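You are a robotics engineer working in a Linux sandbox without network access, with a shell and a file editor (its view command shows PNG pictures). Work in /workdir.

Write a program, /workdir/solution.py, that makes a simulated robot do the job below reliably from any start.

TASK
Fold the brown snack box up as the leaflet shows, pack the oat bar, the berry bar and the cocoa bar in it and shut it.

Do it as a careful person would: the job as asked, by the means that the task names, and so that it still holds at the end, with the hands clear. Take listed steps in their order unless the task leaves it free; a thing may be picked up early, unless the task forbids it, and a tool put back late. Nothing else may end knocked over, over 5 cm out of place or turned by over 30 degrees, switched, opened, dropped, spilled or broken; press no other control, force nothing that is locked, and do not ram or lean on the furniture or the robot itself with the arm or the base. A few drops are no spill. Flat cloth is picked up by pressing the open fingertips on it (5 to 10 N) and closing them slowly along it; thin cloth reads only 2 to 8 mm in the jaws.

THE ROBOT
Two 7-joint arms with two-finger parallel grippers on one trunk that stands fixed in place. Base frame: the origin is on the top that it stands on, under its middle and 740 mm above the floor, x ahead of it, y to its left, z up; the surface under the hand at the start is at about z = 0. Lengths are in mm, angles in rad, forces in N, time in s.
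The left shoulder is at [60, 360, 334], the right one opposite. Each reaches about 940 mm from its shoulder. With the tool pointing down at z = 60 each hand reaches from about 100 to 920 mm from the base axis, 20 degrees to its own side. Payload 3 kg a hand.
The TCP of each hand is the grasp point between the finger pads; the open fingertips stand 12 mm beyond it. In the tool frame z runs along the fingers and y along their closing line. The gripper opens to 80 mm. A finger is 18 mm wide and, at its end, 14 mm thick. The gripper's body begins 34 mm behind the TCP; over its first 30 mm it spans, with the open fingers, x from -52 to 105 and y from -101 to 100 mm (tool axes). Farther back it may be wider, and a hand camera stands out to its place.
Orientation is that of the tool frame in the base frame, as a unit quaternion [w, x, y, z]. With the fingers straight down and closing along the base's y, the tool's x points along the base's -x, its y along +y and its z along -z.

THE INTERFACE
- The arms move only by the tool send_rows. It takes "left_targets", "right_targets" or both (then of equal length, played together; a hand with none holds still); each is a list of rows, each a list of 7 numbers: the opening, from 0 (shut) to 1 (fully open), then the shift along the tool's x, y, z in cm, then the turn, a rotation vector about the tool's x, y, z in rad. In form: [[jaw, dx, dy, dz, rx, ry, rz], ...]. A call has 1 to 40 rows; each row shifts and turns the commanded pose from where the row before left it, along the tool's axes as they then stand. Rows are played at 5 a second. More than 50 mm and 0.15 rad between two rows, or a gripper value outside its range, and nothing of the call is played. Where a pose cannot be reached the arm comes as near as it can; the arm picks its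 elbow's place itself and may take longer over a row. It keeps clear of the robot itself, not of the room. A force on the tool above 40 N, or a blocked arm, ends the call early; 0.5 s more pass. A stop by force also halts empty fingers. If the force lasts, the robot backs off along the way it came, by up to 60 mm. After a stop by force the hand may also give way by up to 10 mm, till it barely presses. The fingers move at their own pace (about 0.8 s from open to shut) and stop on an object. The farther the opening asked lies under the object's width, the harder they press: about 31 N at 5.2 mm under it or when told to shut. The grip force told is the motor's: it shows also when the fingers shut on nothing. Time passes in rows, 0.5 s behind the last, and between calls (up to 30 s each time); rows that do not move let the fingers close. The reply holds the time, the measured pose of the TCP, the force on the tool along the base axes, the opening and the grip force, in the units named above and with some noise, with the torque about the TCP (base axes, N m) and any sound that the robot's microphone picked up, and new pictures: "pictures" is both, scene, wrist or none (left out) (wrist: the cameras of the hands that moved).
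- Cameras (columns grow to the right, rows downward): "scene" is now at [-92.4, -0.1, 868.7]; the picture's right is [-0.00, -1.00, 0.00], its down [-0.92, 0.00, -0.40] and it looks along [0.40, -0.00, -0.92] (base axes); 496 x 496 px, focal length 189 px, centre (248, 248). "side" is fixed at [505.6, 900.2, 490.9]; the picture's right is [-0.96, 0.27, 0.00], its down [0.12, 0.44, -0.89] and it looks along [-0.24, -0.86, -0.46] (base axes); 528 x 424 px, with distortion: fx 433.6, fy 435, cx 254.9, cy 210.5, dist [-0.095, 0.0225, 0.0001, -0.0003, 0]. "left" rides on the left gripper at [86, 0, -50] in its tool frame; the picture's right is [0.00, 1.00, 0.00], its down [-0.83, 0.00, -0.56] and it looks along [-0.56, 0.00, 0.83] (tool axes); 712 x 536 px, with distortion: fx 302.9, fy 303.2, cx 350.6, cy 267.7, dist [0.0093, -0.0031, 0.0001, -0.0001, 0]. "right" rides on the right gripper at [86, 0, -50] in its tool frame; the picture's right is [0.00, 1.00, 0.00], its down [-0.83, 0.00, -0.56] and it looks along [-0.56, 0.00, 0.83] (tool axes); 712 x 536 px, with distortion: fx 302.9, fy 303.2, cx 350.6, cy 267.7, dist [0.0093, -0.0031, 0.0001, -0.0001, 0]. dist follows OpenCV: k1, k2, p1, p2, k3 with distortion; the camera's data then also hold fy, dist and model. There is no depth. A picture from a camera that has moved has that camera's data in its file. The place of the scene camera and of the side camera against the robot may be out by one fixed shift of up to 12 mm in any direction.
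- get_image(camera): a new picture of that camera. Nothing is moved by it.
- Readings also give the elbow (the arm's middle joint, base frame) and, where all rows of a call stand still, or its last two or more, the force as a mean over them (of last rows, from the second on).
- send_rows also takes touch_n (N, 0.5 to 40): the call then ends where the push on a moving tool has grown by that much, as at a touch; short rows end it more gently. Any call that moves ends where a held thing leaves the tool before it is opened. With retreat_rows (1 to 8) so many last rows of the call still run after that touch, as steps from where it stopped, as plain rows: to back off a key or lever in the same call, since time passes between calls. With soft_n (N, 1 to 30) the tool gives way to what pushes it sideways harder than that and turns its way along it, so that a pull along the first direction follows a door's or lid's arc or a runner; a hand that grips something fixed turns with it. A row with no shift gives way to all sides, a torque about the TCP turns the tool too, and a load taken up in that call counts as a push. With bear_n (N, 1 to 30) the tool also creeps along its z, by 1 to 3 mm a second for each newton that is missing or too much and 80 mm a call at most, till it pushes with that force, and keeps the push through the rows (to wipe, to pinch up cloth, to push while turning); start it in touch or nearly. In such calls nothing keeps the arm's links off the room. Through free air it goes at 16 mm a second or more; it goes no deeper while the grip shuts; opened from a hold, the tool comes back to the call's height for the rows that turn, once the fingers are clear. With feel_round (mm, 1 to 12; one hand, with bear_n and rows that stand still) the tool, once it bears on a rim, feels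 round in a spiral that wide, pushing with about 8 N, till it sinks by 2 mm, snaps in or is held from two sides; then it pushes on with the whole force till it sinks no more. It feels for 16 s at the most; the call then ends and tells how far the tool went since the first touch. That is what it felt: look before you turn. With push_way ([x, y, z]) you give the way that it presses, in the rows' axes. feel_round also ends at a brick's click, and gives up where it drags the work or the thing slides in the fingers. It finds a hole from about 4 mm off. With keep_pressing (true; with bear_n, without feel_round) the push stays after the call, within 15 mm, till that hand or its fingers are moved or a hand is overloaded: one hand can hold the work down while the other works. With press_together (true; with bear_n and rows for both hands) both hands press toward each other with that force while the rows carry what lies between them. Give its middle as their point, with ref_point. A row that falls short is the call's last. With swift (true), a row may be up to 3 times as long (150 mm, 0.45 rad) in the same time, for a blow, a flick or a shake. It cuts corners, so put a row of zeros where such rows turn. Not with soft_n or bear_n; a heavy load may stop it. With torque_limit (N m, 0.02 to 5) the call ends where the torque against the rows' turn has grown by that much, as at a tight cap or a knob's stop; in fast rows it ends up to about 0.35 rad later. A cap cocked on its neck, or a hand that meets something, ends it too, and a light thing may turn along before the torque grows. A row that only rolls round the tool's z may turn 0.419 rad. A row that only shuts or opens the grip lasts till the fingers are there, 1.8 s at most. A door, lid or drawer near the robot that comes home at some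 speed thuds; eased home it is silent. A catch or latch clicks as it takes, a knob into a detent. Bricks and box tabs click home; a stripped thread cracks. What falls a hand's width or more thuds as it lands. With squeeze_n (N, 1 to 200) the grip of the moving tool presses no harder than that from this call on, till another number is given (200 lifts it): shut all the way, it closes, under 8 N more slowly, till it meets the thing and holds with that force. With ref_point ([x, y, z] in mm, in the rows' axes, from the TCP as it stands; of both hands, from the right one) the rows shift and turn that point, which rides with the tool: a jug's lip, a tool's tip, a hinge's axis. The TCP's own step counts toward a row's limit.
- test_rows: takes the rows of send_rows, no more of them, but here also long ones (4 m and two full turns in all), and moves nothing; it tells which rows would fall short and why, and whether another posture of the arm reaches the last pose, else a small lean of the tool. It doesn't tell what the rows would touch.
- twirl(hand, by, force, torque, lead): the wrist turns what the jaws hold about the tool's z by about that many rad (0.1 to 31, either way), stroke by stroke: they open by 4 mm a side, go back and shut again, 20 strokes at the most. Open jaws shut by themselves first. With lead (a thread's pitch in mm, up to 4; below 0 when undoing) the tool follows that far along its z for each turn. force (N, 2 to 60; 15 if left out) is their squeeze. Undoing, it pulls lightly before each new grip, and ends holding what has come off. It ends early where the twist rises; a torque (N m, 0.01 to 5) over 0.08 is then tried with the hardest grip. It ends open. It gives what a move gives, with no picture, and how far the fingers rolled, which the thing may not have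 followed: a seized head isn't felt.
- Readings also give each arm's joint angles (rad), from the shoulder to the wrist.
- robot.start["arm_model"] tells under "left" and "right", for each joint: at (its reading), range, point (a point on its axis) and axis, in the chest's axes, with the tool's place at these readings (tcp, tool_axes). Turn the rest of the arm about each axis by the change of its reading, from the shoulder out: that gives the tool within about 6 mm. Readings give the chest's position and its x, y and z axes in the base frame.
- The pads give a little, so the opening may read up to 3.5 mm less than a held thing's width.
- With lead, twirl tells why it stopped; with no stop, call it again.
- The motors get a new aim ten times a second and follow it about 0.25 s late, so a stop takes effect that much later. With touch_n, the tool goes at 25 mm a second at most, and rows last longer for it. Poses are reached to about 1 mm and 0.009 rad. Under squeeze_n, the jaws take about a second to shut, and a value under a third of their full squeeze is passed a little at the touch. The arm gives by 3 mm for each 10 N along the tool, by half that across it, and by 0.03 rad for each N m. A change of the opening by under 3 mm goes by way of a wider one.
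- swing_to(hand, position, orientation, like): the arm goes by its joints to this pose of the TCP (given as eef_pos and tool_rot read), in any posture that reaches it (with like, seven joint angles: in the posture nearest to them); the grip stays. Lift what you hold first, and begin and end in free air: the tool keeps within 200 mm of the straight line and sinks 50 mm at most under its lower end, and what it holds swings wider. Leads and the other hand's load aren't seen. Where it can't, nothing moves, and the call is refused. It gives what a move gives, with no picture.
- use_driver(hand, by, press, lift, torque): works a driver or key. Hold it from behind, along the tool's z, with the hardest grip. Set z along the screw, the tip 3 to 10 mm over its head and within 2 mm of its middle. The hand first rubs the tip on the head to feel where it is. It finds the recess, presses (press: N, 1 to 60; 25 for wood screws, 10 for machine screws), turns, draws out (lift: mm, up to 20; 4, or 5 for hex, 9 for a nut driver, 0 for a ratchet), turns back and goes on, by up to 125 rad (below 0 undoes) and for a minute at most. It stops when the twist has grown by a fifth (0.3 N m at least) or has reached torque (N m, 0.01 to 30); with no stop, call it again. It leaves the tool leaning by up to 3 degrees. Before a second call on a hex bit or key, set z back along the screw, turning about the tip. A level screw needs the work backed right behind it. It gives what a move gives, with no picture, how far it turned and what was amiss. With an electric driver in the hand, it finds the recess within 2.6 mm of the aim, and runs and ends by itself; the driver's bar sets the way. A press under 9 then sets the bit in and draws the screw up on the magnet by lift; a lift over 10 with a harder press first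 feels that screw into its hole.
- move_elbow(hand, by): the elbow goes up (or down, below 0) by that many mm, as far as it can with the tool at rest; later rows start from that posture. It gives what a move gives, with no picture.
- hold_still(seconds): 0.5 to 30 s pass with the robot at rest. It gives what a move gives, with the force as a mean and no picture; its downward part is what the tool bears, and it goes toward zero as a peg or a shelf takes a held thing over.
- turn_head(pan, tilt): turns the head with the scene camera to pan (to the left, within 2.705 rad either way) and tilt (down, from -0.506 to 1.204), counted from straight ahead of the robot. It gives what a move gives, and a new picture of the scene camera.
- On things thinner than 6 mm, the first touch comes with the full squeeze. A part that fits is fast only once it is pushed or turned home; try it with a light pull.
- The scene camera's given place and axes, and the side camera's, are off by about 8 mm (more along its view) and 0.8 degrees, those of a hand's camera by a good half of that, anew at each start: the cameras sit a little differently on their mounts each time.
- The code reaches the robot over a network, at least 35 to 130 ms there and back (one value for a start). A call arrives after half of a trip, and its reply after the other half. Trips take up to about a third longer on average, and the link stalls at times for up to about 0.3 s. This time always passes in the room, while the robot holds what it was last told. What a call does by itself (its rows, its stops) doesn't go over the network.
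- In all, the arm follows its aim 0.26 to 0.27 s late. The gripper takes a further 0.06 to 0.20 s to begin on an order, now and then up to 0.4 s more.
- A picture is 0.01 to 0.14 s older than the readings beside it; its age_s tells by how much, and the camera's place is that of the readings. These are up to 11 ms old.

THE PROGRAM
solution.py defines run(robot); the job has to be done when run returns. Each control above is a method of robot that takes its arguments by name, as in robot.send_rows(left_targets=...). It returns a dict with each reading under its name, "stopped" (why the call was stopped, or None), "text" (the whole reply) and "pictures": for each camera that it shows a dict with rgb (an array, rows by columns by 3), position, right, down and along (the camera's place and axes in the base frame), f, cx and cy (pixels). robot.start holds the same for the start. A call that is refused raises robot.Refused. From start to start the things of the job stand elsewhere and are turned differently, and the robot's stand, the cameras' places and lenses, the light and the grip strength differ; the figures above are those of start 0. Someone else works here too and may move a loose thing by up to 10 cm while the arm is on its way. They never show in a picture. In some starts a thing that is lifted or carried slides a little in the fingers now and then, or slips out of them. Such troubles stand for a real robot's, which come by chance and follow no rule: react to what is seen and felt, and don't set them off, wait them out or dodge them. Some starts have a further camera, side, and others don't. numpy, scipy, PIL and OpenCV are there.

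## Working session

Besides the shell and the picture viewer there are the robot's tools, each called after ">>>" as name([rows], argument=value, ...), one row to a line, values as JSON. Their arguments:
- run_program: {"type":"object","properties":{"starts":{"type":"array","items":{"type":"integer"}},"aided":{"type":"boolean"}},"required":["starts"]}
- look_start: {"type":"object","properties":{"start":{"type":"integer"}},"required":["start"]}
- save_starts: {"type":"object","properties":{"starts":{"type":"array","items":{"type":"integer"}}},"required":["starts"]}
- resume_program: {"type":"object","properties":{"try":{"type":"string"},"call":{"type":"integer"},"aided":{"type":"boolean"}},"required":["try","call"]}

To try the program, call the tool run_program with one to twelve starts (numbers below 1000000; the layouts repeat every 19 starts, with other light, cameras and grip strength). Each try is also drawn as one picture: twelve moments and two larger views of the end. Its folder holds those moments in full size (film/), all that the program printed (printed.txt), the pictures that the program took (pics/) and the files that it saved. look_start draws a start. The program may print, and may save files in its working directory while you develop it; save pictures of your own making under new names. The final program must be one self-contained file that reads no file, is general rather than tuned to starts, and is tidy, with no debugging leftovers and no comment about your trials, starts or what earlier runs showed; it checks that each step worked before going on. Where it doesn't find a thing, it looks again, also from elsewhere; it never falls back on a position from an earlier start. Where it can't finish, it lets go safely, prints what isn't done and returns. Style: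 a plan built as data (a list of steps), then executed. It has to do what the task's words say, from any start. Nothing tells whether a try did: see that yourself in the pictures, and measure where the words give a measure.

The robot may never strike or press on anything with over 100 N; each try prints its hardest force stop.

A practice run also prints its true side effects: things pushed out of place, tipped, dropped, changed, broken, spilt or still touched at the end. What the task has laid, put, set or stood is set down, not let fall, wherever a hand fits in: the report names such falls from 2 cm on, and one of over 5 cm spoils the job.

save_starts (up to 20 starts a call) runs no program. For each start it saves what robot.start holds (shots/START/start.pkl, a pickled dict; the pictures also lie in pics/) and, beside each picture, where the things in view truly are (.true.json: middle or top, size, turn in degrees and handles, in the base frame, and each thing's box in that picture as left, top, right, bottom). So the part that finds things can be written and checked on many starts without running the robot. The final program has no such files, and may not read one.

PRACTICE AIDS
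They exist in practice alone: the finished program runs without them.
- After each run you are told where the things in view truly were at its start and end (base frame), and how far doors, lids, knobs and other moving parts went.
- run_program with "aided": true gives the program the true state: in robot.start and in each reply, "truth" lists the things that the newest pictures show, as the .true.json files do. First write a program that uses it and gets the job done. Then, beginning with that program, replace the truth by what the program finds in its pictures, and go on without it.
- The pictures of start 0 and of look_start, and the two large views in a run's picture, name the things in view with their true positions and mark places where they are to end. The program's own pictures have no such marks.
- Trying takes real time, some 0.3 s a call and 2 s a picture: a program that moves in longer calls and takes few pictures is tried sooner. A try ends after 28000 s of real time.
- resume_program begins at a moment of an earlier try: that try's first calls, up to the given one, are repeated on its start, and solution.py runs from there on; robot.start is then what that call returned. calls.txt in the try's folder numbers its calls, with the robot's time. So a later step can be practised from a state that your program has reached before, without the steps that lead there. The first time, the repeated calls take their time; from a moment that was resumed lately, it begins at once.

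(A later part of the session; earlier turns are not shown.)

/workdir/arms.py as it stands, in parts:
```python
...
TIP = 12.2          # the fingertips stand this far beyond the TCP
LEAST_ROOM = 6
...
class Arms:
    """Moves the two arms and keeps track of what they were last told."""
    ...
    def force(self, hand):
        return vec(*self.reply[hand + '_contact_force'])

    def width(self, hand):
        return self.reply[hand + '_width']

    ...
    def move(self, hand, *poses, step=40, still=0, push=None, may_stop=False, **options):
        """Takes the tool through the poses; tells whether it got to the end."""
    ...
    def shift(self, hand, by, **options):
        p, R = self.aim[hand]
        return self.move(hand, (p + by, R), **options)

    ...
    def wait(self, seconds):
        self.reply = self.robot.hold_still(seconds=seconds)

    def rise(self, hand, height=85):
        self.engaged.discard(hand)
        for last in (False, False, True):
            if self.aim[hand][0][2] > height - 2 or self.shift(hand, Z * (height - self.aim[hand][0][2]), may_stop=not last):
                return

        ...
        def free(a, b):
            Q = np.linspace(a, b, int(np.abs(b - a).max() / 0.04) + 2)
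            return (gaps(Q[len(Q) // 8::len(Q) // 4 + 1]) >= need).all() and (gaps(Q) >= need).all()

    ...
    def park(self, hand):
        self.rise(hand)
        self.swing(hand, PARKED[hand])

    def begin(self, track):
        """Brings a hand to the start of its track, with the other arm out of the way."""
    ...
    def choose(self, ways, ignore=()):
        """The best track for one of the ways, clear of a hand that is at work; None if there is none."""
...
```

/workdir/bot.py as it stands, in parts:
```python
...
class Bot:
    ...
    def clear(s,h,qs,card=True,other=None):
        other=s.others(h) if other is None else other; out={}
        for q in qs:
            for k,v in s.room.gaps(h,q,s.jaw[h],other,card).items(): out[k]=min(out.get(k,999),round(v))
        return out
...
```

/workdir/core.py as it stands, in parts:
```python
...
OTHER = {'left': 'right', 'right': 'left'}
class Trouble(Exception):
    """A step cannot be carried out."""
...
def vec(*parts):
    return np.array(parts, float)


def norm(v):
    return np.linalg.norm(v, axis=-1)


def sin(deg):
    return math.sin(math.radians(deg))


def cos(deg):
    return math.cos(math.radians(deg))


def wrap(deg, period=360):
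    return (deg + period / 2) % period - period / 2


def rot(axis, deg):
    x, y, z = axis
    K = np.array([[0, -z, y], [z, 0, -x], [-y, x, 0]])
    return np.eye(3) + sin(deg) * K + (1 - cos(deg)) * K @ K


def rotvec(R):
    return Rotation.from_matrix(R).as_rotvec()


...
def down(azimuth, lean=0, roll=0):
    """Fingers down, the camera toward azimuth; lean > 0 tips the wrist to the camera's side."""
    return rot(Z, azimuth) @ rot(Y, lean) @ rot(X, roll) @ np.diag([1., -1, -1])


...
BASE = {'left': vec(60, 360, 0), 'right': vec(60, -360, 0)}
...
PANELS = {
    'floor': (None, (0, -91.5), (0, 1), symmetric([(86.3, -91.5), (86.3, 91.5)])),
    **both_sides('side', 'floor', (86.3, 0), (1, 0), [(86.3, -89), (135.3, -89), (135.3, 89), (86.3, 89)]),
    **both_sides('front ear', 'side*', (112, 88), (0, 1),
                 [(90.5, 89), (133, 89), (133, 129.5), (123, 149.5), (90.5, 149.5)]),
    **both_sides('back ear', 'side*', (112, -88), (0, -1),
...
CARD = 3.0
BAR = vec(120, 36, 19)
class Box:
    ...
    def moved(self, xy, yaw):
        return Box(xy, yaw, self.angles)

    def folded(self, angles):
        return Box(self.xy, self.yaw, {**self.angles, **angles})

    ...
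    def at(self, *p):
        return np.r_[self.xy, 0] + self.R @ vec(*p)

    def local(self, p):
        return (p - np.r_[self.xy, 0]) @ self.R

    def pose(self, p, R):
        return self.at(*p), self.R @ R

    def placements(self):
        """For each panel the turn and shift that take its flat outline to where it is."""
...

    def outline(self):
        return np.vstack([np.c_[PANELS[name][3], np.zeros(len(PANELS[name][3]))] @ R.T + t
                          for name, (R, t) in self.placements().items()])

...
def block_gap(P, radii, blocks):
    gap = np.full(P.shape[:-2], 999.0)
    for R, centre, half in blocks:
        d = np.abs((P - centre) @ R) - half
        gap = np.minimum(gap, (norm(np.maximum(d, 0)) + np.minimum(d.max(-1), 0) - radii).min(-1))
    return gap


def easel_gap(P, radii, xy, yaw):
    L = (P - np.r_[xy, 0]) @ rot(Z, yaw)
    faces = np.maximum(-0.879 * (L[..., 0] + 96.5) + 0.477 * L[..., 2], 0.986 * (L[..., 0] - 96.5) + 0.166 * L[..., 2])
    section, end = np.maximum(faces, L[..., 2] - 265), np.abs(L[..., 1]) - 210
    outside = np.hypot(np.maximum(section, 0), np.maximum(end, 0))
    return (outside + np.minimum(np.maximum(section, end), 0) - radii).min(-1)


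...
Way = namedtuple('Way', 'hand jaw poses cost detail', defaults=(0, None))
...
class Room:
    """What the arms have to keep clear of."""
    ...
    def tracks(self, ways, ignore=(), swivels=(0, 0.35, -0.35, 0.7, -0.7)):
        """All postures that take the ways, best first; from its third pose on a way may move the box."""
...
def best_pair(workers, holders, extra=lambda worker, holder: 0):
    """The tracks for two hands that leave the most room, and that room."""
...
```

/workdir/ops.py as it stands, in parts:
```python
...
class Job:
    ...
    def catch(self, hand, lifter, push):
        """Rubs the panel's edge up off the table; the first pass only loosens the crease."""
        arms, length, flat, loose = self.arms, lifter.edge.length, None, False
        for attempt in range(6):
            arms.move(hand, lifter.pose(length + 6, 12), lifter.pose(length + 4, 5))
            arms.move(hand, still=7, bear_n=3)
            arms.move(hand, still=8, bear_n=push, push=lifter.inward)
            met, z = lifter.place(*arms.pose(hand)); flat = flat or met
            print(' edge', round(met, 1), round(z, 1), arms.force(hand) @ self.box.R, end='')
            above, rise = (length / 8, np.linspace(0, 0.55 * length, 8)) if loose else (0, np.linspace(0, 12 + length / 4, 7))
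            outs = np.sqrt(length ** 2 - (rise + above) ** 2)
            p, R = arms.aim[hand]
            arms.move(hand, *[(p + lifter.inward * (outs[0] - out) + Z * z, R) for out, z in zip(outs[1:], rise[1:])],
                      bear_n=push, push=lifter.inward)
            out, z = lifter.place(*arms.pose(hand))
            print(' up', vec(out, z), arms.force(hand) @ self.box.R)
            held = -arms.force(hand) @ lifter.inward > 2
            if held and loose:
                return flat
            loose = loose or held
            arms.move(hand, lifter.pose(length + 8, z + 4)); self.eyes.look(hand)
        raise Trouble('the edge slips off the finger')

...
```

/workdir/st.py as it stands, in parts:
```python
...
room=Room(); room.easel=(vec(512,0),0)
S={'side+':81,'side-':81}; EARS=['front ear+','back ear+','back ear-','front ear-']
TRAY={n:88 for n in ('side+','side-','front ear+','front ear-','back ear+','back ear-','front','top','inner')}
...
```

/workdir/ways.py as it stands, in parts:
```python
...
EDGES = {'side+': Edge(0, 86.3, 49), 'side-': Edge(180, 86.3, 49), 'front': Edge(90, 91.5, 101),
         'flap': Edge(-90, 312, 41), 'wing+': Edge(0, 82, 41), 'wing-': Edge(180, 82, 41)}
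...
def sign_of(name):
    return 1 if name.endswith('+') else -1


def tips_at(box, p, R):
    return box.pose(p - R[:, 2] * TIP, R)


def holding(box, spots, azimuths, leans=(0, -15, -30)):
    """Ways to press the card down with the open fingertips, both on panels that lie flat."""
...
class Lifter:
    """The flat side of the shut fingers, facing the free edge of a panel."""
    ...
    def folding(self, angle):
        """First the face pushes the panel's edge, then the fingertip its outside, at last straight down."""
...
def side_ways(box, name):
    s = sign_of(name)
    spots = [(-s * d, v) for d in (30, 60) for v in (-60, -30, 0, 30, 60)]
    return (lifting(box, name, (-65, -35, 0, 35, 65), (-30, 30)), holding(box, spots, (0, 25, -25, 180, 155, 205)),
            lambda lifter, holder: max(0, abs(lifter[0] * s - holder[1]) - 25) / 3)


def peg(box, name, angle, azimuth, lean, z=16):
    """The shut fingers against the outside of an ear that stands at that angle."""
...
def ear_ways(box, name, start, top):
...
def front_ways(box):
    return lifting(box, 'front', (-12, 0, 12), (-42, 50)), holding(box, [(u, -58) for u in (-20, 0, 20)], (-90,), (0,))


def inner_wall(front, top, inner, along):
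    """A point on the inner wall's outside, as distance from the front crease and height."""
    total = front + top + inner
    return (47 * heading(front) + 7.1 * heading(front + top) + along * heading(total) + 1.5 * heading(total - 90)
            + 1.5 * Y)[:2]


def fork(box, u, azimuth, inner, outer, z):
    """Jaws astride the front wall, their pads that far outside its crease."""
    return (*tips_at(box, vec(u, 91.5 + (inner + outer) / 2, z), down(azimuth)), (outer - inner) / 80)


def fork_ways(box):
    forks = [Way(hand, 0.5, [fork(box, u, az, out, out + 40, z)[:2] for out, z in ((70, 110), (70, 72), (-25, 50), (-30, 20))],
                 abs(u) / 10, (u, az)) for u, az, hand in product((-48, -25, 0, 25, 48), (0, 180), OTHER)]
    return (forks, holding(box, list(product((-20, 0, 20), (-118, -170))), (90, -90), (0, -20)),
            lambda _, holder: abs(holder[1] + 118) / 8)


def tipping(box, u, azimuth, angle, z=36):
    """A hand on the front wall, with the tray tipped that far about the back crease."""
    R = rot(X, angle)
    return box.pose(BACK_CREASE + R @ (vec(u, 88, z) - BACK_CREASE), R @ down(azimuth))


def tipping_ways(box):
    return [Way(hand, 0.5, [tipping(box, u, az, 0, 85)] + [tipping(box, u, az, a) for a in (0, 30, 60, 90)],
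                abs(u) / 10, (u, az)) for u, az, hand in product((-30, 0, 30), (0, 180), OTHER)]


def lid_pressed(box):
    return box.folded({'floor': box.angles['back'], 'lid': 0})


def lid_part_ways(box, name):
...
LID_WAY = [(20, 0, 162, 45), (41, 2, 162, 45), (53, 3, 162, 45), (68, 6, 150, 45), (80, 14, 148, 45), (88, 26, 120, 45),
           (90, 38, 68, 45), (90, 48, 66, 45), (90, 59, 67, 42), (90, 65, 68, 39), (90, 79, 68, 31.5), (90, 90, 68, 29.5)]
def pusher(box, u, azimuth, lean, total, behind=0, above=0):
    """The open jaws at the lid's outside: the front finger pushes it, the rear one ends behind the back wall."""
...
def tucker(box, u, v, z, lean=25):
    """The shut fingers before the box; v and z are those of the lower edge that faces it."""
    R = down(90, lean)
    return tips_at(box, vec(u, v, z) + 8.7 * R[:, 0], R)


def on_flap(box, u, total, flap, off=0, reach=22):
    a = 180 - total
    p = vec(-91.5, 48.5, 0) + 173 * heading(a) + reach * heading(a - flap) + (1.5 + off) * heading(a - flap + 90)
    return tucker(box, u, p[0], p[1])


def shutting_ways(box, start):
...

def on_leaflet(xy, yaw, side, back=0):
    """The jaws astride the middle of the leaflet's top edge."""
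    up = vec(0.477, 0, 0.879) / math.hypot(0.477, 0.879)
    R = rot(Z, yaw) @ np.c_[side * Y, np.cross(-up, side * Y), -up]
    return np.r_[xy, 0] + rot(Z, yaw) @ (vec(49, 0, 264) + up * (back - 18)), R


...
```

```bash
cd /workdir && python3 - <<'E'
s=open('ways.py').read()
s=s[:s.index('def on_leaflet')]
s+='''def stops(box, goal, count):
    """The box on its way to the goal, never nearer to the leaflet than need be."""
    way = [box.moved(box.xy + (goal.xy - box.xy) * k / count, box.yaw + (goal.yaw - box.yaw) * k / count)
           for k in range(count + 1)]
    for stop in way[1:-1]:
        stop.xy[0] -= max(0, stop.outline()[:, 0].max() - max(410, box.outline()[:, 0].max(), goal.outline()[:, 0].max()))
    return way


def sliding_ways(box, goal):
    ways = holding(box, list(product((-55, 0, 55), (-190, -110, -40, 40))), range(0, 360, 45), (0,))
    return [way._replace(poses=way.poses + [tips_at(stop, vec(u, v, CARD), down(az)) for stop in stops(box, goal, 3)[1:]],
                         cost=norm(vec(u, v + 70)) / 15)
            for way in ways for u, v, az, _ in [way.detail]]


def on_wall(box, u, v, azimuth, z=36):
    return box.pose((u, v, z), down(azimuth))


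def carrying_ways(box, goal):
    walls, way = [sign_of(name) for name in ('side+', 'side-') if box.angles[name] > 65], stops(box, goal, 4)
    return [Way(hand, 0.5, [on_wall(box, s * 89, v, az, 85)] + [on_wall(stop, s * 89, v, az) for stop in way],
                abs(v) / 20 + max(0, *(-np.sign(BASE[hand][1]) * stop.at(s * 89, v, 0)[1] - 100 for stop in way)) / 4,
                (s * 89, v, az))
            for s, v, az, hand in product(walls, (-50, 0, 50), (90, -90), OTHER)]


def shoving_ways(box, by):
    """The open fingertips side by side against the side wall that faces the leaflet."""
    return [Way(hand, 1.0, [tips_at(box, vec(u, 0, z), down(az)) for u, z in ((112, 85), (112, 16), (97 - by, 16))])
            for az, hand in product((0, 180), OTHER)]


def on_leaflet(xy, yaw, side, back=0, lift=0):
    """The jaws astride the middle of the leaflet's top edge."""
    up = vec(0.477, 0, 0.879) / math.hypot(0.477, 0.879)
    R = rot(Z, yaw) @ np.c_[side * Y, np.cross(-up, side * Y), -up]
    return np.r_[xy, lift] + rot(Z, yaw) @ (vec(49, 0, 264) + up * (back - 18)), R


def leaflet_ways(place, goal):
    return [Way(hand, 0.7, [on_leaflet(*at, side, back) for at, back in ((place, 70), (place, 0), (goal, 0), (goal, 70))],
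                4 * (side * BASE[hand][1] < 0), side) for side, hand in product((1, -1), OTHER)]


# Where a bar lies: the middle of its underside and the direction of its length.
Place = namedtuple('Place', 'x y z yaw')


def bar_block(place):
    return rot(Z, place.yaw), vec(*place[:3]) + Z * BAR[2] / 2, BAR / 2


def footprint(place, length=BAR[0], width=BAR[1]):
    return np.array([vec(*place[:3]) + rot(Z, place.yaw) @ vec(a * length, b * width, 0)
                     for a in np.linspace(-0.5, 0.5, 13) for b in np.linspace(-0.5, 0.5, 7)])


def on_bar(place, lean=0, above=0):
    return vec(*place[:3]) + Z * (7 + TIP + above + 9 * abs(sin(lean))), down(place.yaw, lean)


def bar_way(place, goal, lean, lift):
    """Down to the bar, up with it, across at that height and down to the goal."""
    across = [on_bar(Place(*(vec(*place) * (1 - k) + vec(*goal) * k)), lean, lift) for k in np.linspace(0, 1, 5)]
    return [on_bar(place, lean, 75), on_bar(place, lean), *across, on_bar(goal, lean)]


def bar_ways(place, goals, leans, lift):
    ways = []
    for (goal, cost), turn, lean, hand in product(goals, (0, 180), leans, OTHER):
        start = place._replace(yaw=place.yaw + turn)
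        for by in (wrap(goal.yaw - start.yaw, 180) + extra for extra in (0, 180, -180)):
            if abs(by) < 130:
                end = goal._replace(yaw=start.yaw + by)
                ways.append(Way(hand, 0.65, bar_way(start, end, lean, lift), cost + abs(lean) / 4 + abs(by) / 30,
                                (start, end, lean)))
    return ways


def viewing_ways(target, distance, hands, azimuths):
    """Ways to have a hand's camera look at the target from that far, best from straight above."""
    return [Way(hand, 1.0, [(target - R @ (distance * vec(-sin(24), 0, cos(24)) + vec(86, 0, -50)), R)], (lean + 24) / 2)
            for hand, az, lean in product(hands, azimuths, (-24, -5, 15)) for R in [down(az, lean)]]
'''
open('ways.py','w').write(s)
E
cat > job.py <<'E'


# ---------------------------------------------------------------- the job

ATTEMPTS = 4
LEAFLET_ASIDE = 512         # the leaflet stands this far out while the box is folded
WORK_AREA = [(0, -425), (425, -425), (425, 345), (0, 345)]
SURVEY = [(330, 440), (400, -450), (230, 0), (200, 520), (200, -520), (480, 250), (480, -250), (200, 250), (200, -250)]
IN_TRAY = {'oat': (-62, -62), 'berry': (0, -25), 'cocoa': (38, 38)}     # v where a bar is set down and where it ends


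class Job:
    def __init__(self, robot):
        self.room = Room()
        self.arms = Arms(robot, self.room)
        self.eyes = Eyes(self.arms)
        self.bars, self.leaflet_home, self.carrying, self.overview = {}, None, None, (None, [])

    @property
    def box(self):
        return self.room.box

    # ---- looking

    def view(self, target, distance=300, hands=OTHER, azimuths=range(0, 360, 45)):
        """A picture of the target by a hand's camera, if one can get there."""
        ways = [way._replace(cost=way.cost + norm(way.poses[0][0] - self.arms.aim[way.hand][0]) / 60
                             + 3 * norm(rotvec(way.poses[0][1].T @ self.arms.aim[way.hand][1])))
                for way in viewing_ways(target, distance, hands, azimuths)]
        track = self.arms.choose(ways)
        if not track:
            return []
        self.arms.park(OTHER[track.way.hand])
        return self.eyes.take(self.arms.begin(track))

    def viewpoints(self):
        """Pictures of the table from ever other places."""
        for hand in OTHER:
            self.arms.park(hand)
        if self.overview[0] is not self.arms.reply:
            self.overview = (self.arms.reply, self.eyes.take('scene', *OTHER))
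        yield self.overview[1]
        for target in SURVEY:
            yield self.view(vec(*target, 0), 400) + self.eyes.take('scene')

    def search(self, what, find):
        for views in self.viewpoints():
            found = find(views)
            if found is not None:
                return found
        raise Trouble(f'the {what} is nowhere to be seen')

    def locate_bar(self, name):
        self.note_bar(name, self.search(f'{name} bar', lambda views: self.eyes.find_bar(views, name)))

    def note_bar(self, name, place):
        self.bars[name], self.room.things[name] = place, bar_block(place)

    def confirm(self, *hands, panels=(), within=8):
        """Makes sure that the box still lies where the hands have come to, and takes its exact place."""
        before, box = self.box, self.eyes.fit_box(self.eyes.take(*hands), self.box, panels)
        if box is not None:
            self.room.box = box
        if box is None or norm(box.xy - before.xy) > within or abs(box.yaw - before.yaw) > within / 2.5:
            raise Trouble('the box is not where it was')

    def inspect(self, panels=(), expected=None):
        """Looks at the box from above and measures those creases."""
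        for turn, distance in ((None, 300), (90, 330), (180, 380)):
            points = self.box.outline(panels or ['floor'])
            target = (points.min(0) + points.max(0) + self.box.at(0, 0, 0)) / 3 * (1, 1, 0) + 30 * Z
            azimuths = range(0, 360, 45) if turn is None else [turn + a for a in (0, 30, -30, 180, 150, 210)]
            views = self.view(target, distance, azimuths=azimuths) + self.eyes.take('scene')
            box = (self.eyes.fit_box(views, self.box, panels, expected)
                   or self.eyes.find_box(views, self.box, panels, expected))
            if box:
                self.room.box = box
                return
        self.room.box = self.search('box', lambda views: self.eyes.find_box(views, self.box, panels, expected))

    def find_things(self):
        for hand in OTHER:
            self.arms.rise(hand, 360)
        self.room.easel = self.leaflet_home = self.search('leaflet', self.eyes.find_leaflet)
        self.room.box = self.search('box', lambda views: self.eyes.find_box(views, self.box))

    def calibrate(self):
        """Views of the flat blank from several sides show how the cameras really sit."""
        views = []
        for hand, (azimuth, distance) in product(OTHER, ((0, 340), (100, 240), (180, 300), (-100, 240))):
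            target = self.box.at(0, -70 + 110 * np.sign(BASE[hand][1]), 0)
            views += self.view(np.maximum(target, (130, -300, 0)), distance, [hand], [azimuth + a for a in (0, 25, -25)])
        views += next(self.viewpoints())
        self.room.box = self.search('box', lambda latest: self.eyes.find_box(latest, self.box))
        if not self.eyes.calibrate(views, self.box):
            raise Trouble('the pictures of the blank do not agree')

    # ---- making room

    def move_leaflet(self, goal):
        arms = self.arms
        for _ in range(ATTEMPTS):
            xy, yaw = self.room.easel
            if norm(xy - goal[0]) < 15 and abs(yaw - goal[1]) < 3:
                return
            track = arms.choose(leaflet_ways((xy, yaw), goal), ('easel', 'ahead'))
            if not track:
                raise Trouble('the leaflet is out of reach')
            hand, side = arms.begin(track), track.way.detail
            seen = self.eyes.find_leaflet(self.eyes.take('scene', OTHER[hand]))
            if seen is None or norm(seen[0] - xy) < 20:
                if arms.move(hand, track.way.poses[1], touch_n=4, may_stop=True):
                    arms.grip(hand, 0.0)
                    arms.move(hand, on_leaflet(xy, yaw, side, lift=3), on_leaflet(*goal, side, lift=3),
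                              on_leaflet(*goal, side), step=8, may_stop=True)
                    arms.grip(hand, 0.7)
                arms.shift(hand, -70 * arms.aim[hand][1][:, 2], step=20)
            arms.rise(hand, 340)
            self.room.easel = self.search('leaflet', self.eyes.find_leaflet)
        raise Trouble('the leaflet does not follow the hand')

    def set_leaflet_aside(self):
        self.move_leaflet((vec(LEAFLET_ASIDE, self.leaflet_home[0][1]), 0))

    def put_leaflet_back(self):
        if self.leaflet_home:
            self.move_leaflet(self.leaflet_home)

    def make_way_for_leaflet(self):
        """Shoves the box toward the robot till the leaflet's place is free."""
        if not self.leaflet_home:
            return
        xy, yaw = self.leaflet_home
        for _ in range(ATTEMPTS):
            self.inspect()
            by = self.box.outline()[:, 0].max() - (xy[0] - 96.5 - 210 * abs(sin(yaw)))
            if by < -3:
                return
            track = self.arms.choose(shoving_ways(self.box, by + 14), ('box',))
            if not track:
                break
            hand = self.arms.begin(track)
            self.confirm(hand)
            self.arms.move(hand, track.way.poses[1], touch_n=4)
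            self.arms.move(hand, track.way.poses[2], step=8)
            self.arms.shift(hand, self.box.R @ (12 * X))
            self.room.box = self.box.moved(self.box.at(-by - 14, 0, 0), self.box.yaw)
            self.arms.rise(hand, 100)
        raise Trouble("the box stays in the leaflet's place")

    def in_the_way(self, place):
        area = cv2.convexHull(np.float32([*WORK_AREA, *self.box.outline()[:, :2]]))
        return max(cv2.pointPolygonTest(area, tuple(p[:2]), True) for p in footprint(place)) > -8

    def clear_bar(self, name):
        for other in IN_TRAY:
            self.locate_bar(other)
        if self.in_the_way(self.bars[name]):
            self.park_bar(name)
            self.locate_bar(name)
            if self.in_the_way(self.bars[name]):
                raise Trouble(f'the {name} bar is still in the way')

    def park_bar(self, name):
        """Lays a bar on a bare piece of table beside the work."""
        place = self.bars[name]
        spots = [Place(x, y, 0, yaw) for x, yaw in product(range(250, 520, 30), (0, 90))
                 for y in (-475, -455, -400, -340, 300, 340, 380, 410, 440, 470, 500)]
        others = [block for other, block in self.room.things.items() if other != name]
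        spots = [spot for spot in spots if not self.in_the_way(spot) and footprint(spot)[:, 0].max() < 545
                 and easel_gap(footprint(spot), 0, *self.room.easel) > 50
                 and block_gap(footprint(spot), 0, others) > 35]
        spots.sort(key=lambda spot: norm(vec(*spot[:2]) - place[:2]))
        for views in self.viewpoints():
            bare = [(spot, norm(vec(*spot[:2]) - place[:2]) / 25) for spot in spots
                    if self.eyes.bare(views, footprint(spot, 150, 96))]
            for k in range(0, len(bare), 6):
                if self.move_bar(name, bare[k:k + 6], (0, 15, -15, 30, -30), 45):
                    return
        raise Trouble(f'no free place for the {name} bar')

    def move_bar(self, name, goals, leans, lift):
        """Picks a bar up and sets it down at one of the goals; None if no hand can."""
        arms = self.arms
        self.room.things.pop(name, None)
        track = arms.choose(bar_ways(self.bars[name], goals, leans, lift), ('box',))
        if not track:
            return None
        hand, (start, goal, lean) = arms.begin(track), track.way.detail
        seen = self.eyes.find_bar(self.eyes.take(hand), name)
        if seen is None or norm(vec(*seen[:2]) - start[:2]) > 30 or abs(wrap(seen.yaw - start.yaw, 180)) > 20:
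            raise Trouble(f'the {name} bar is not where it was')
        start = seen._replace(yaw=start.yaw + wrap(seen.yaw - start.yaw, 180))
        way = bar_way(start, goal, lean, lift)
        arms.move(hand, way[0], on_bar(start, lean, 40))
        arms.move(hand, way[1], touch_n=4)
        arms.grip(hand, 0.0, squeeze_n=16)
        self.carrying = hand
        for poses in (way[2:3], way[3:-1], [on_bar(goal, lean, 18)]):
            if arms.width(hand) < 12:
                raise Trouble(f'the {name} bar is not in the fingers')
            arms.move(hand, *poses, step=25)
        arms.move(hand, on_bar(goal, lean, -1), touch_n=3, may_stop=True)
        self.set_down(hand)
        self.note_bar(name, goal)
        return hand

    def set_down(self, hand):
        self.carrying = None
        self.arms.grip(hand, min(1.0, (max(self.arms.width(hand), 34) + 12) / 80), squeeze_n=200)
        self.arms.rise(hand)

    def bring(self, goal):
        """Takes the box to where both hands can work on it."""
        for _ in range(6):
            if norm(goal.xy - self.box.xy) < 9 and abs(goal.yaw - self.box.yaw) < 2.5:
                return
            if self.box.angles['side+'] > 65:
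                self.carry(goal)
            else:
                self.slide(goal)
        raise Trouble('the box does not get to its place')

    def part_way(self, goal, ways):
        """A track that takes the box to the goal or at least toward it, and where that ends."""
        for parts in (1, 2, 4):
            end = stops(self.box, goal, parts)[1]
            track = self.arms.choose(ways(self.box, end))
            if track:
                hand = self.arms.begin(track)
                self.confirm(hand, within=15)
                count = math.ceil(max(norm(end.xy - self.box.xy) / 15, abs(end.yaw - self.box.yaw) / 4, 1))
                return hand, track.way.detail, stops(self.box, end, count)
        raise Trouble('no hand can move the box')

    def slide(self, goal):
        arms = self.arms
        hand, (u, v, azimuth, _), way = self.part_way(goal, sliding_ways)
        poses = [tips_at(stop, vec(u, v, CARD), down(azimuth)) for stop in way]
        arms.move(hand, (poses[0][0] + 5 * Z, poses[0][1]))
        arms.move(hand, still=8, bear_n=10, push=-Z)
        sunk = Z * (arms.aim[hand][0] - poses[0][0])[2]
        arms.move(hand, *[(p + sunk, R) for p, R in poses[1:]], step=8, bear_n=10, push=-Z, may_stop=True)
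        self.room.box = way[-1]
        arms.rise(hand)
        self.inspect()

    def carry(self, goal):
        arms = self.arms
        hand, grip, way = self.part_way(goal, carrying_ways)
        arms.move(hand, on_wall(way[0], *grip))
        arms.grip(hand, 0.0)
        arms.move(hand, *[on_wall(stop, *grip) for stop in way[1:]], may_stop=True)
        self.room.box = way[-1]
        arms.grip(hand, 0.5)
        arms.rise(hand)
        self.confirm(hand, within=30)

    # ---- folding

    def plan_pair(self, workers, holders, extra=lambda worker, holder: 0, ignore=(), then=None):
        holders, box = self.room.tracks(holders, ignore), self.box
        self.room.box = then or box
        workers, self.room.box = self.room.tracks(workers), box
        worker, holder, room = best_pair(workers, holders, extra)
        if room < LEAST_ROOM:
            raise Trouble('there is no room for both hands')
        return worker, holder

    def begin_pair(self, *ways, ignore=(), panels=()):
        worker, holder = self.plan_pair(*ways, ignore=ignore)
        self.arms.engaged.add(self.arms.begin(worker))
        self.arms.begin(holder)
        self.arms.engaged.clear()
        self.confirm(*OTHER, panels=panels)
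        return worker.way, holder.way

    def hold(self, hand, pose):
        """Presses the card on the table till this hand moves again."""
        self.arms.move(hand, (pose[0] + 4 * Z, pose[1]))
        self.arms.move(hand, still=6, bear_n=7, push=-Z)
        self.arms.shift(hand, -3 * Z)
        self.arms.move(hand, still=4, bear_n=25, push=-Z, keep_pressing=True)
        self.arms.engaged.add(hand)

    def hold_for(self, *ways, **options):
        """Holds the card down with one hand and has the other ready; returns that one's way."""
        worker, holder = self.begin_pair(*ways, **options)
        u, v, azimuth, lean = holder.detail
        self.hold(holder.hand, tips_at(self.box, vec(u, v, CARD), down(azimuth, lean)))
        return worker.hand, worker.detail

    def catch(self, hand, lifter, push):
        """Rubs a panel's edge up off the table; the first pass only loosens the crease."""
        arms, length, met, loose = self.arms, lifter.edge.length, None, False
        for _ in range(6):
            arms.move(hand, lifter.pose(length + 6, 12), lifter.pose(length + 4, 5))
            arms.move(hand, still=7, bear_n=3)
            arms.move(hand, still=8, bear_n=push, push=lifter.inward)
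            met = met or lifter.place(*arms.pose(hand))[0]
            rise = np.linspace(0, 0.55 * length, 8) if loose else np.linspace(0, 12 + length / 4, 7)
            outs = np.sqrt(length ** 2 - (rise + loose * length / 8) ** 2)
            p, R = arms.aim[hand]
            arms.move(hand, *[(p + lifter.inward * (outs[0] - out) + Z * z, R) for out, z in zip(outs[1:], rise[1:])],
                      bear_n=push, push=lifter.inward)
            held = -arms.force(hand) @ lifter.inward > 2
            if held and loose:
                return met
            loose = loose or held
            arms.move(hand, lifter.pose(length + 8, lifter.place(*arms.pose(hand))[1] + 4))
        raise Trouble('the edge slips off the finger')

    def fold_over(self, hand, name, detail, top, seconds):
        """Bends a panel well past where it is to stay, since it springs back."""
        arms, edge, angle = self.arms, EDGES[name], self.box.angles[name]
        lifter, length = Lifter(self.box, edge, *detail), edge.length
        if angle > 35:
            arms.move(hand, lifter.pose(length + 6, length * sin(min(angle, 50)) - 12))
        else:
            met = self.catch(hand, lifter, 17)
            if angle < 5:
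                lifter.edge = edge._replace(crease=edge.crease + np.clip(met + 2 - length, -4, 4))
        path = [lifter.folding(a) for a in (58, 65, 75, *np.linspace(90, top, 2 + int(top - 90) // 12))]
        arms.move(hand, *path, step=8)
        arms.wait(seconds)
        arms.move(hand, *path[::-1], lifter.pose(length * cos(50) + 5, length - 8), step=10)
        arms.move(hand, lifter.pose(length * cos(50) + 10, length + 45))

    def fold_side(self, name):
        self.fold_over(*self.swap_in(name, self.hold_for(*side_ways(self.box, name))), 142, 10)

    def fold_ear(self, name):
        start = self.box.angles[name] - 20
        hand, detail = self.hold_for(*ear_ways(self.box, name, start, 160))
        path = [peg(self.box, name, a, *detail) for a in np.linspace(start, 160, 13)]
        self.arms.move(hand, peg(self.box, name, start, *detail, 70), *path, step=25)
        self.arms.wait(1)
        self.arms.move(hand, *path[:4:-2])
        self.arms.rise(hand)

    def raise_front(self):
        """Bends the front wall up and its upper creases over."""
        arms = self.arms
        hand, detail = self.hold_for(*front_ways(self.box), ignore=('box',))
        lifter, length = Lifter(self.box, EDGES['front'], *detail), EDGES['front'].length
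        self.catch(hand, lifter, 12)
        arms.move(hand, *[lifter.pose(length * cos(a), length * sin(a) - 14) for a in (55, 68, 80, 88)], step=10)
        over = [lifter.pose(*inner_wall(80, top, top / 5, 35)) for top in (30, 42, 54, 66, 78)]
        arms.move(hand, *over, step=8)
        arms.wait(2)
        arms.move(hand, *over[3:0:-1], lifter.pose(10, 85), lifter.pose(35, 85), lifter.pose(45, 115), step=15)

    def roll_over(self):
        """One finger rolls the inner wall in, the other backs the front wall; a press from above sets the tabs."""
        arms, chain = self.arms, ('front', 'top', 'inner')
        hand, (u, azimuth) = self.hold_for(*fork_ways(self.box), panels=chain)

        def go(*points, **options):
            arms.move(hand, *[fork(self.box, u, azimuth, *point) for point in points], **{'step': 8, **options})

        def behind(front, top, inner, off=0):
            out, z = inner_wall(front, top, inner, 36)
            return out + 14.3 + off, out + 54.3 + off, z

        front, top, inner = (self.box.angles[name] for name in chain)
        go(behind(front, top, inner, 12), step=40)
        go(behind(front, top, inner), behind((front + 83) / 2, top + 3, inner + 1), behind(83, top + 12, inner + 4))
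        go(behind(84, 72, 13), behind(85, 80, 15))
        go((-23, 9, 44), (-23, 5, 38))
        go((-25, 2, 28), (-26, 2, 20))
        go((-17, 2, 20))
        go((-3.5, -3.5, 20), step=40, still=3)
        arms.grip(hand, 0.4)
        arms.rise(hand)
        arms.grip(hand, 0.0)
        arms.move(hand, on_wall(self.box, u, 88, azimuth, 70))
        arms.move(hand, still=10, bear_n=20)
        arms.rise(hand)

    def raise_back(self):
        """Tips the tray over its back crease, while the lid lies on the table."""
        arms, track = self.arms, self.arms.choose(tipping_ways(self.box))
        if not track:
            raise Trouble('no hand can tip the tray')
        hand = arms.begin(track)
        self.confirm(hand)
        path = [tipping(self.box, *track.way.detail, a) for a in np.linspace(0, 90, 16)]
        arms.move(hand, path[0])
        arms.grip(hand, 0.0)
        arms.move(hand, *path[1:])
        arms.wait(10)
        arms.move(hand, *path[-2::-1])
        arms.grip(hand, 0.5)

    def fold_on_lid(self, name, top, seconds):
        arms, standing = self.arms, self.box
        worker, holder = self.plan_pair(*lid_part_ways(standing, name), ignore=('box',), then=lid_pressed(standing))
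        other = arms.begin(holder)
        self.confirm(other, within=10)
        arms.move(other, *holder.way.poses[1:-1], step=20)
        self.hold(other, holder.way.poses[-1])
        self.room.box = lid_pressed(self.box)
        try:
            hand = arms.begin(worker)
            self.confirm(*OTHER, panels=('floor',), within=15)
            self.fold_over(hand, name, worker.way.detail, top, seconds)
            arms.park(hand)
            arms.release(other)
            arms.move(other, *holder.way.poses[-2::-1], step=20)
        finally:
            self.room.box = self.box.folded({part: standing.angles[part] for part in ('floor', 'back', 'lid')})

    # ---- packing and shutting

    def misplaced(self, name):
        corners = self.box.local(footprint(self.bars[name]))
        return np.abs(corners[:, 0]).max() > 76 or not -92 < corners[:, 1].min() < corners[:, 1].max() < IN_TRAY[name][1] + 27

    def pack(self, name):
        arms, (first, last) = self.arms, IN_TRAY[name]
        self.locate_bar(name)
        if self.misplaced(name):
            goals = [(Place(*self.box.at(0, first, CARD), self.box.yaw), 0)]
            behind_lid = self.box.local(vec(*self.bars[name][:3]))[1] < -90
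            lift = self.box.outline()[:, 2].max() + 15 if behind_lid else 65
            hand = self.move_bar(name, goals, (0,), lift)
            if not hand:
                self.park_bar(name)
                raise Trouble(f'the {name} bar is hard to reach')
            if last != first:
                R = arms.aim[hand][1]
                arms.grip(hand, 0.0)
                arms.move(hand, *[(self.box.at(0, first + 44, z), R) for z in (85, 45)])
                arms.move(hand, (self.box.at(0, first + 44, 20), R), touch_n=4)
                arms.move(hand, (self.box.at(0, last + 32, 20), R), step=5)
                arms.move(hand, *[(self.box.at(0, last + 38, z), R) for z in (20, 85)])
        views = self.view(self.box.at(0, 0, 20))
        self.room.box = self.eyes.fit_box(views, self.box) or self.box
        place = self.eyes.find_bar(views, name)
        if place is not None:
            self.note_bar(name, place)
        if place is None or self.misplaced(name):
            raise Trouble(f'the {name} bar does not lie in its place in the box')

    def shut(self):
        """The right hand swings the lid over, the left one stops the box and tucks the flap in."""
        arms, creases = self.arms, ('back', 'lid', 'flap')
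        start = min(self.box.angles['back'] + self.box.angles['lid'], 70)
        pusher_way, tucker_way = self.begin_pair(*shutting_ways(self.box, start))
        u = tucker_way.detail

        def push(*totals, step):
            arms.move('right', *[pusher(self.box, *pusher_way.detail, total) for total in totals], step=step)

        arms.move('left', tucker(self.box, u, 125, 45, 30), tucker(self.box, u, 93.5, 40, 30), step=20)
        arms.move('right', pusher(self.box, *pusher_way.detail, start, 25))
        push(start, *[back + lid for back, lid, _, _ in LID_WAY if start + 5 < back + lid <= 138], step=12)
        arms.move('left', tucker(self.box, u, 140, 45, 30), tucker(self.box, u, 140, 125))
        push(149, 155, step=6)
        self.room.box = self.box.folded({'back': 90, 'lid': 63})
        self.confirm(*OTHER, panels=creases, within=20)
        total, flap = self.box.angles['back'] + self.box.angles['lid'], self.box.angles['flap']
        arms.move('left', on_flap(self.box, u, total, flap, 25, 50), on_flap(self.box, u, total, flap, 10))
        arms.move('left', *[on_flap(self.box, u, total, a) for a in np.linspace(flap, 105, 7)], step=5)
        arms.move('left', *[on_flap(self.box, u, a, 106) for a in np.linspace(total, 170, 5)[1:]], step=5)
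        push(169, step=3)
        arms.shift('left', self.box.R @ vec(0, 15, 6), step=8)
        push(175, 180, step=3)
        arms.rise('left', 120)
        arms.wait(2)
        arms.shift('right', self.box.R @ vec(0, -30, 110))

    # ---- carrying the plan out

    def let_go(self):
        arms = self.arms
        if self.carrying:
            if arms.width(self.carrying) > 12:
                arms.shift(self.carrying, Z * (15 - arms.aim[self.carrying][0][2]), touch_n=3, may_stop=True)
            self.set_down(self.carrying)
        for hand in sorted(OTHER, key=lambda hand: hand in arms.engaged):
            if arms.jaw[hand] == 0 and arms.width(hand) > 1:
                arms.grip(hand, 0.5, may_stop=True)
            arms.rise(hand)

    def holds(self, result):
        """Whether the creases stand within the given ranges."""
        self.inspect(tuple(result), {name: (low + high) / 2 for name, (low, high) in result.items()})
        return all(low <= self.box.angles[name] <= high for name, (low, high) in result.items())

    def carry_out(self, step):
        """Tries a step till it has worked; returns why not if it does not."""
        for _ in range(ATTEMPTS):
            reason = None
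            try:
                if step.station:
                    self.bring(self.box.moved(step.station[:2], step.station[2]))
                step.action(self, *step.arguments)
            except (Trouble, self.arms.robot.Refused) as trouble:
                reason = str(trouble)
            try:
                self.let_go()
                if step.result:
                    reason = None if self.holds(step.result) else reason or 'the card does not stay folded'
                elif reason and step.station:
                    self.inspect()
            except (Trouble, self.arms.robot.Refused) as trouble:
                reason = str(trouble)
            if not reason:
                return None
        return reason

    def withdraw(self):
        for hand in OTHER:
            self.arms.park(hand)


# words, action and its arguments, where the box lies for it (x, y, yaw), the range for each crease afterwards
Step = namedtuple('Step', 'words action arguments station result', defaults=((), None, None))
SHUT = {'back': (80, 98), 'lid': (85, 100)}

PLAN = [
    Step('find the box and the leaflet', Job.find_things),
    Step('set the leaflet aside', Job.set_leaflet_aside),
    Step('calibrate the cameras', Job.calibrate),
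    *[Step(f'take the {name} bar out of the way', Job.clear_bar, (name,)) for name in IN_TRAY],
    Step('fold the first side wall up', Job.fold_side, ('side+',), (215, -40, 0), {'side+': (72, 96)}),
    Step('fold the second side wall up', Job.fold_side, ('side-',), (215, -30, -90), {'side-': (72, 96)}),
    *[Step('fold an ear in', Job.fold_ear, (name,), station, {name: (72, 110)})
      for name, station in (('front ear+', (235, -10, 0)), ('back ear+', (235, -10, 0)),
                            ('back ear-', (265, -40, 0)), ('front ear-', (265, -40, 0)))],
    Step('fold the front wall up', Job.raise_front, (), (285, -60, 0), {'front': (28, 75), 'top': (15, 70), 'inner': (-10, 30)}),
    Step('roll the front wall over till its tabs click', Job.roll_over, (), (285, -60, 0),
         {'front': (80, 98), 'top': (65, 110), 'inner': (70, 115)}),
    Step('fold the back wall up', Job.raise_back, (), (292, 20, 0), {'back': (18, 52)}),
    Step('fold the flap', Job.fold_on_lid, ('flap', 108, 2), (285, 238, 0), {'flap': (42, 80)}),
    Step('fold the first wing', Job.fold_on_lid, ('wing+', 160, 10), (225, 190, 0), {'wing+': (85, 105)}),
    Step('fold the second wing', Job.fold_on_lid, ('wing-', 160, 10), (300, 232, 0), {'wing-': (85, 105)}),
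    *[Step(f'pack the {name} bar', Job.pack, (name,), (316, 33, 0)) for name in IN_TRAY],
    Step('shut the lid', Job.shut, (), (316, 33, 0), SHUT)]

TIDYING = [
    Step("move the box out of the leaflet's place", Job.make_way_for_leaflet),
    Step('put the leaflet back', Job.put_leaflet_back),
    Step('take the hands away', Job.withdraw)]


def run(robot):
    job = Job(robot)
    for steps in (PLAN, TIDYING):
        for k, step in enumerate(steps):
            reason = job.carry_out(step)
            if reason:
                print(f'Could not {step.words}: {reason}. Not done:', '; '.join(later.words for later in steps[k:]))
                break
E
python3 - <<'E'
import re
s=open('/workdir/job.py').read()
s=s.replace("""        self.fold_over(*self.swap_in(name, self.hold_for(*side_ways(self.box, name))), 142, 10)""","""        hand, detail = self.hold_for(*side_ways(self.box, name))
        self.fold_over(hand, name, detail, 142, 10)""")
open('/workdir/job.py','w').write(s)
s=open('/workdir/core.py').read()
s=s.replace("""    def outline(self):
        return np.vstack([np.c_[PANELS[name][3], np.zeros(len(PANELS[name][3]))] @ R.T + t
                          for name, (R, t) in self.placements().items()])""","""    def outline(self, names=PANELS):
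        return np.vstack([np.c_[PANELS[name][3], np.zeros(len(PANELS[name][3]))] @ R.T + t
                          for name, (R, t) in self.placements().items() if name in names])""")
open('/workdir/core.py','w').write(s)
s=open('/workdir/arms.py').read()
s=s.replace("""    def rise(self, hand, height=85):
        self.engaged.discard(hand)
        for last""","""    def release(self, hand):
        if hand in self.engaged:
            self.engaged.discard(hand)
            self.shift(hand, 8 * Z, may_stop=True)

    def rise(self, hand, height=85):
        self.release(hand)
        for last""")
open('/workdir/arms.py','w').write(s)
E
```

```text
(no output)
```

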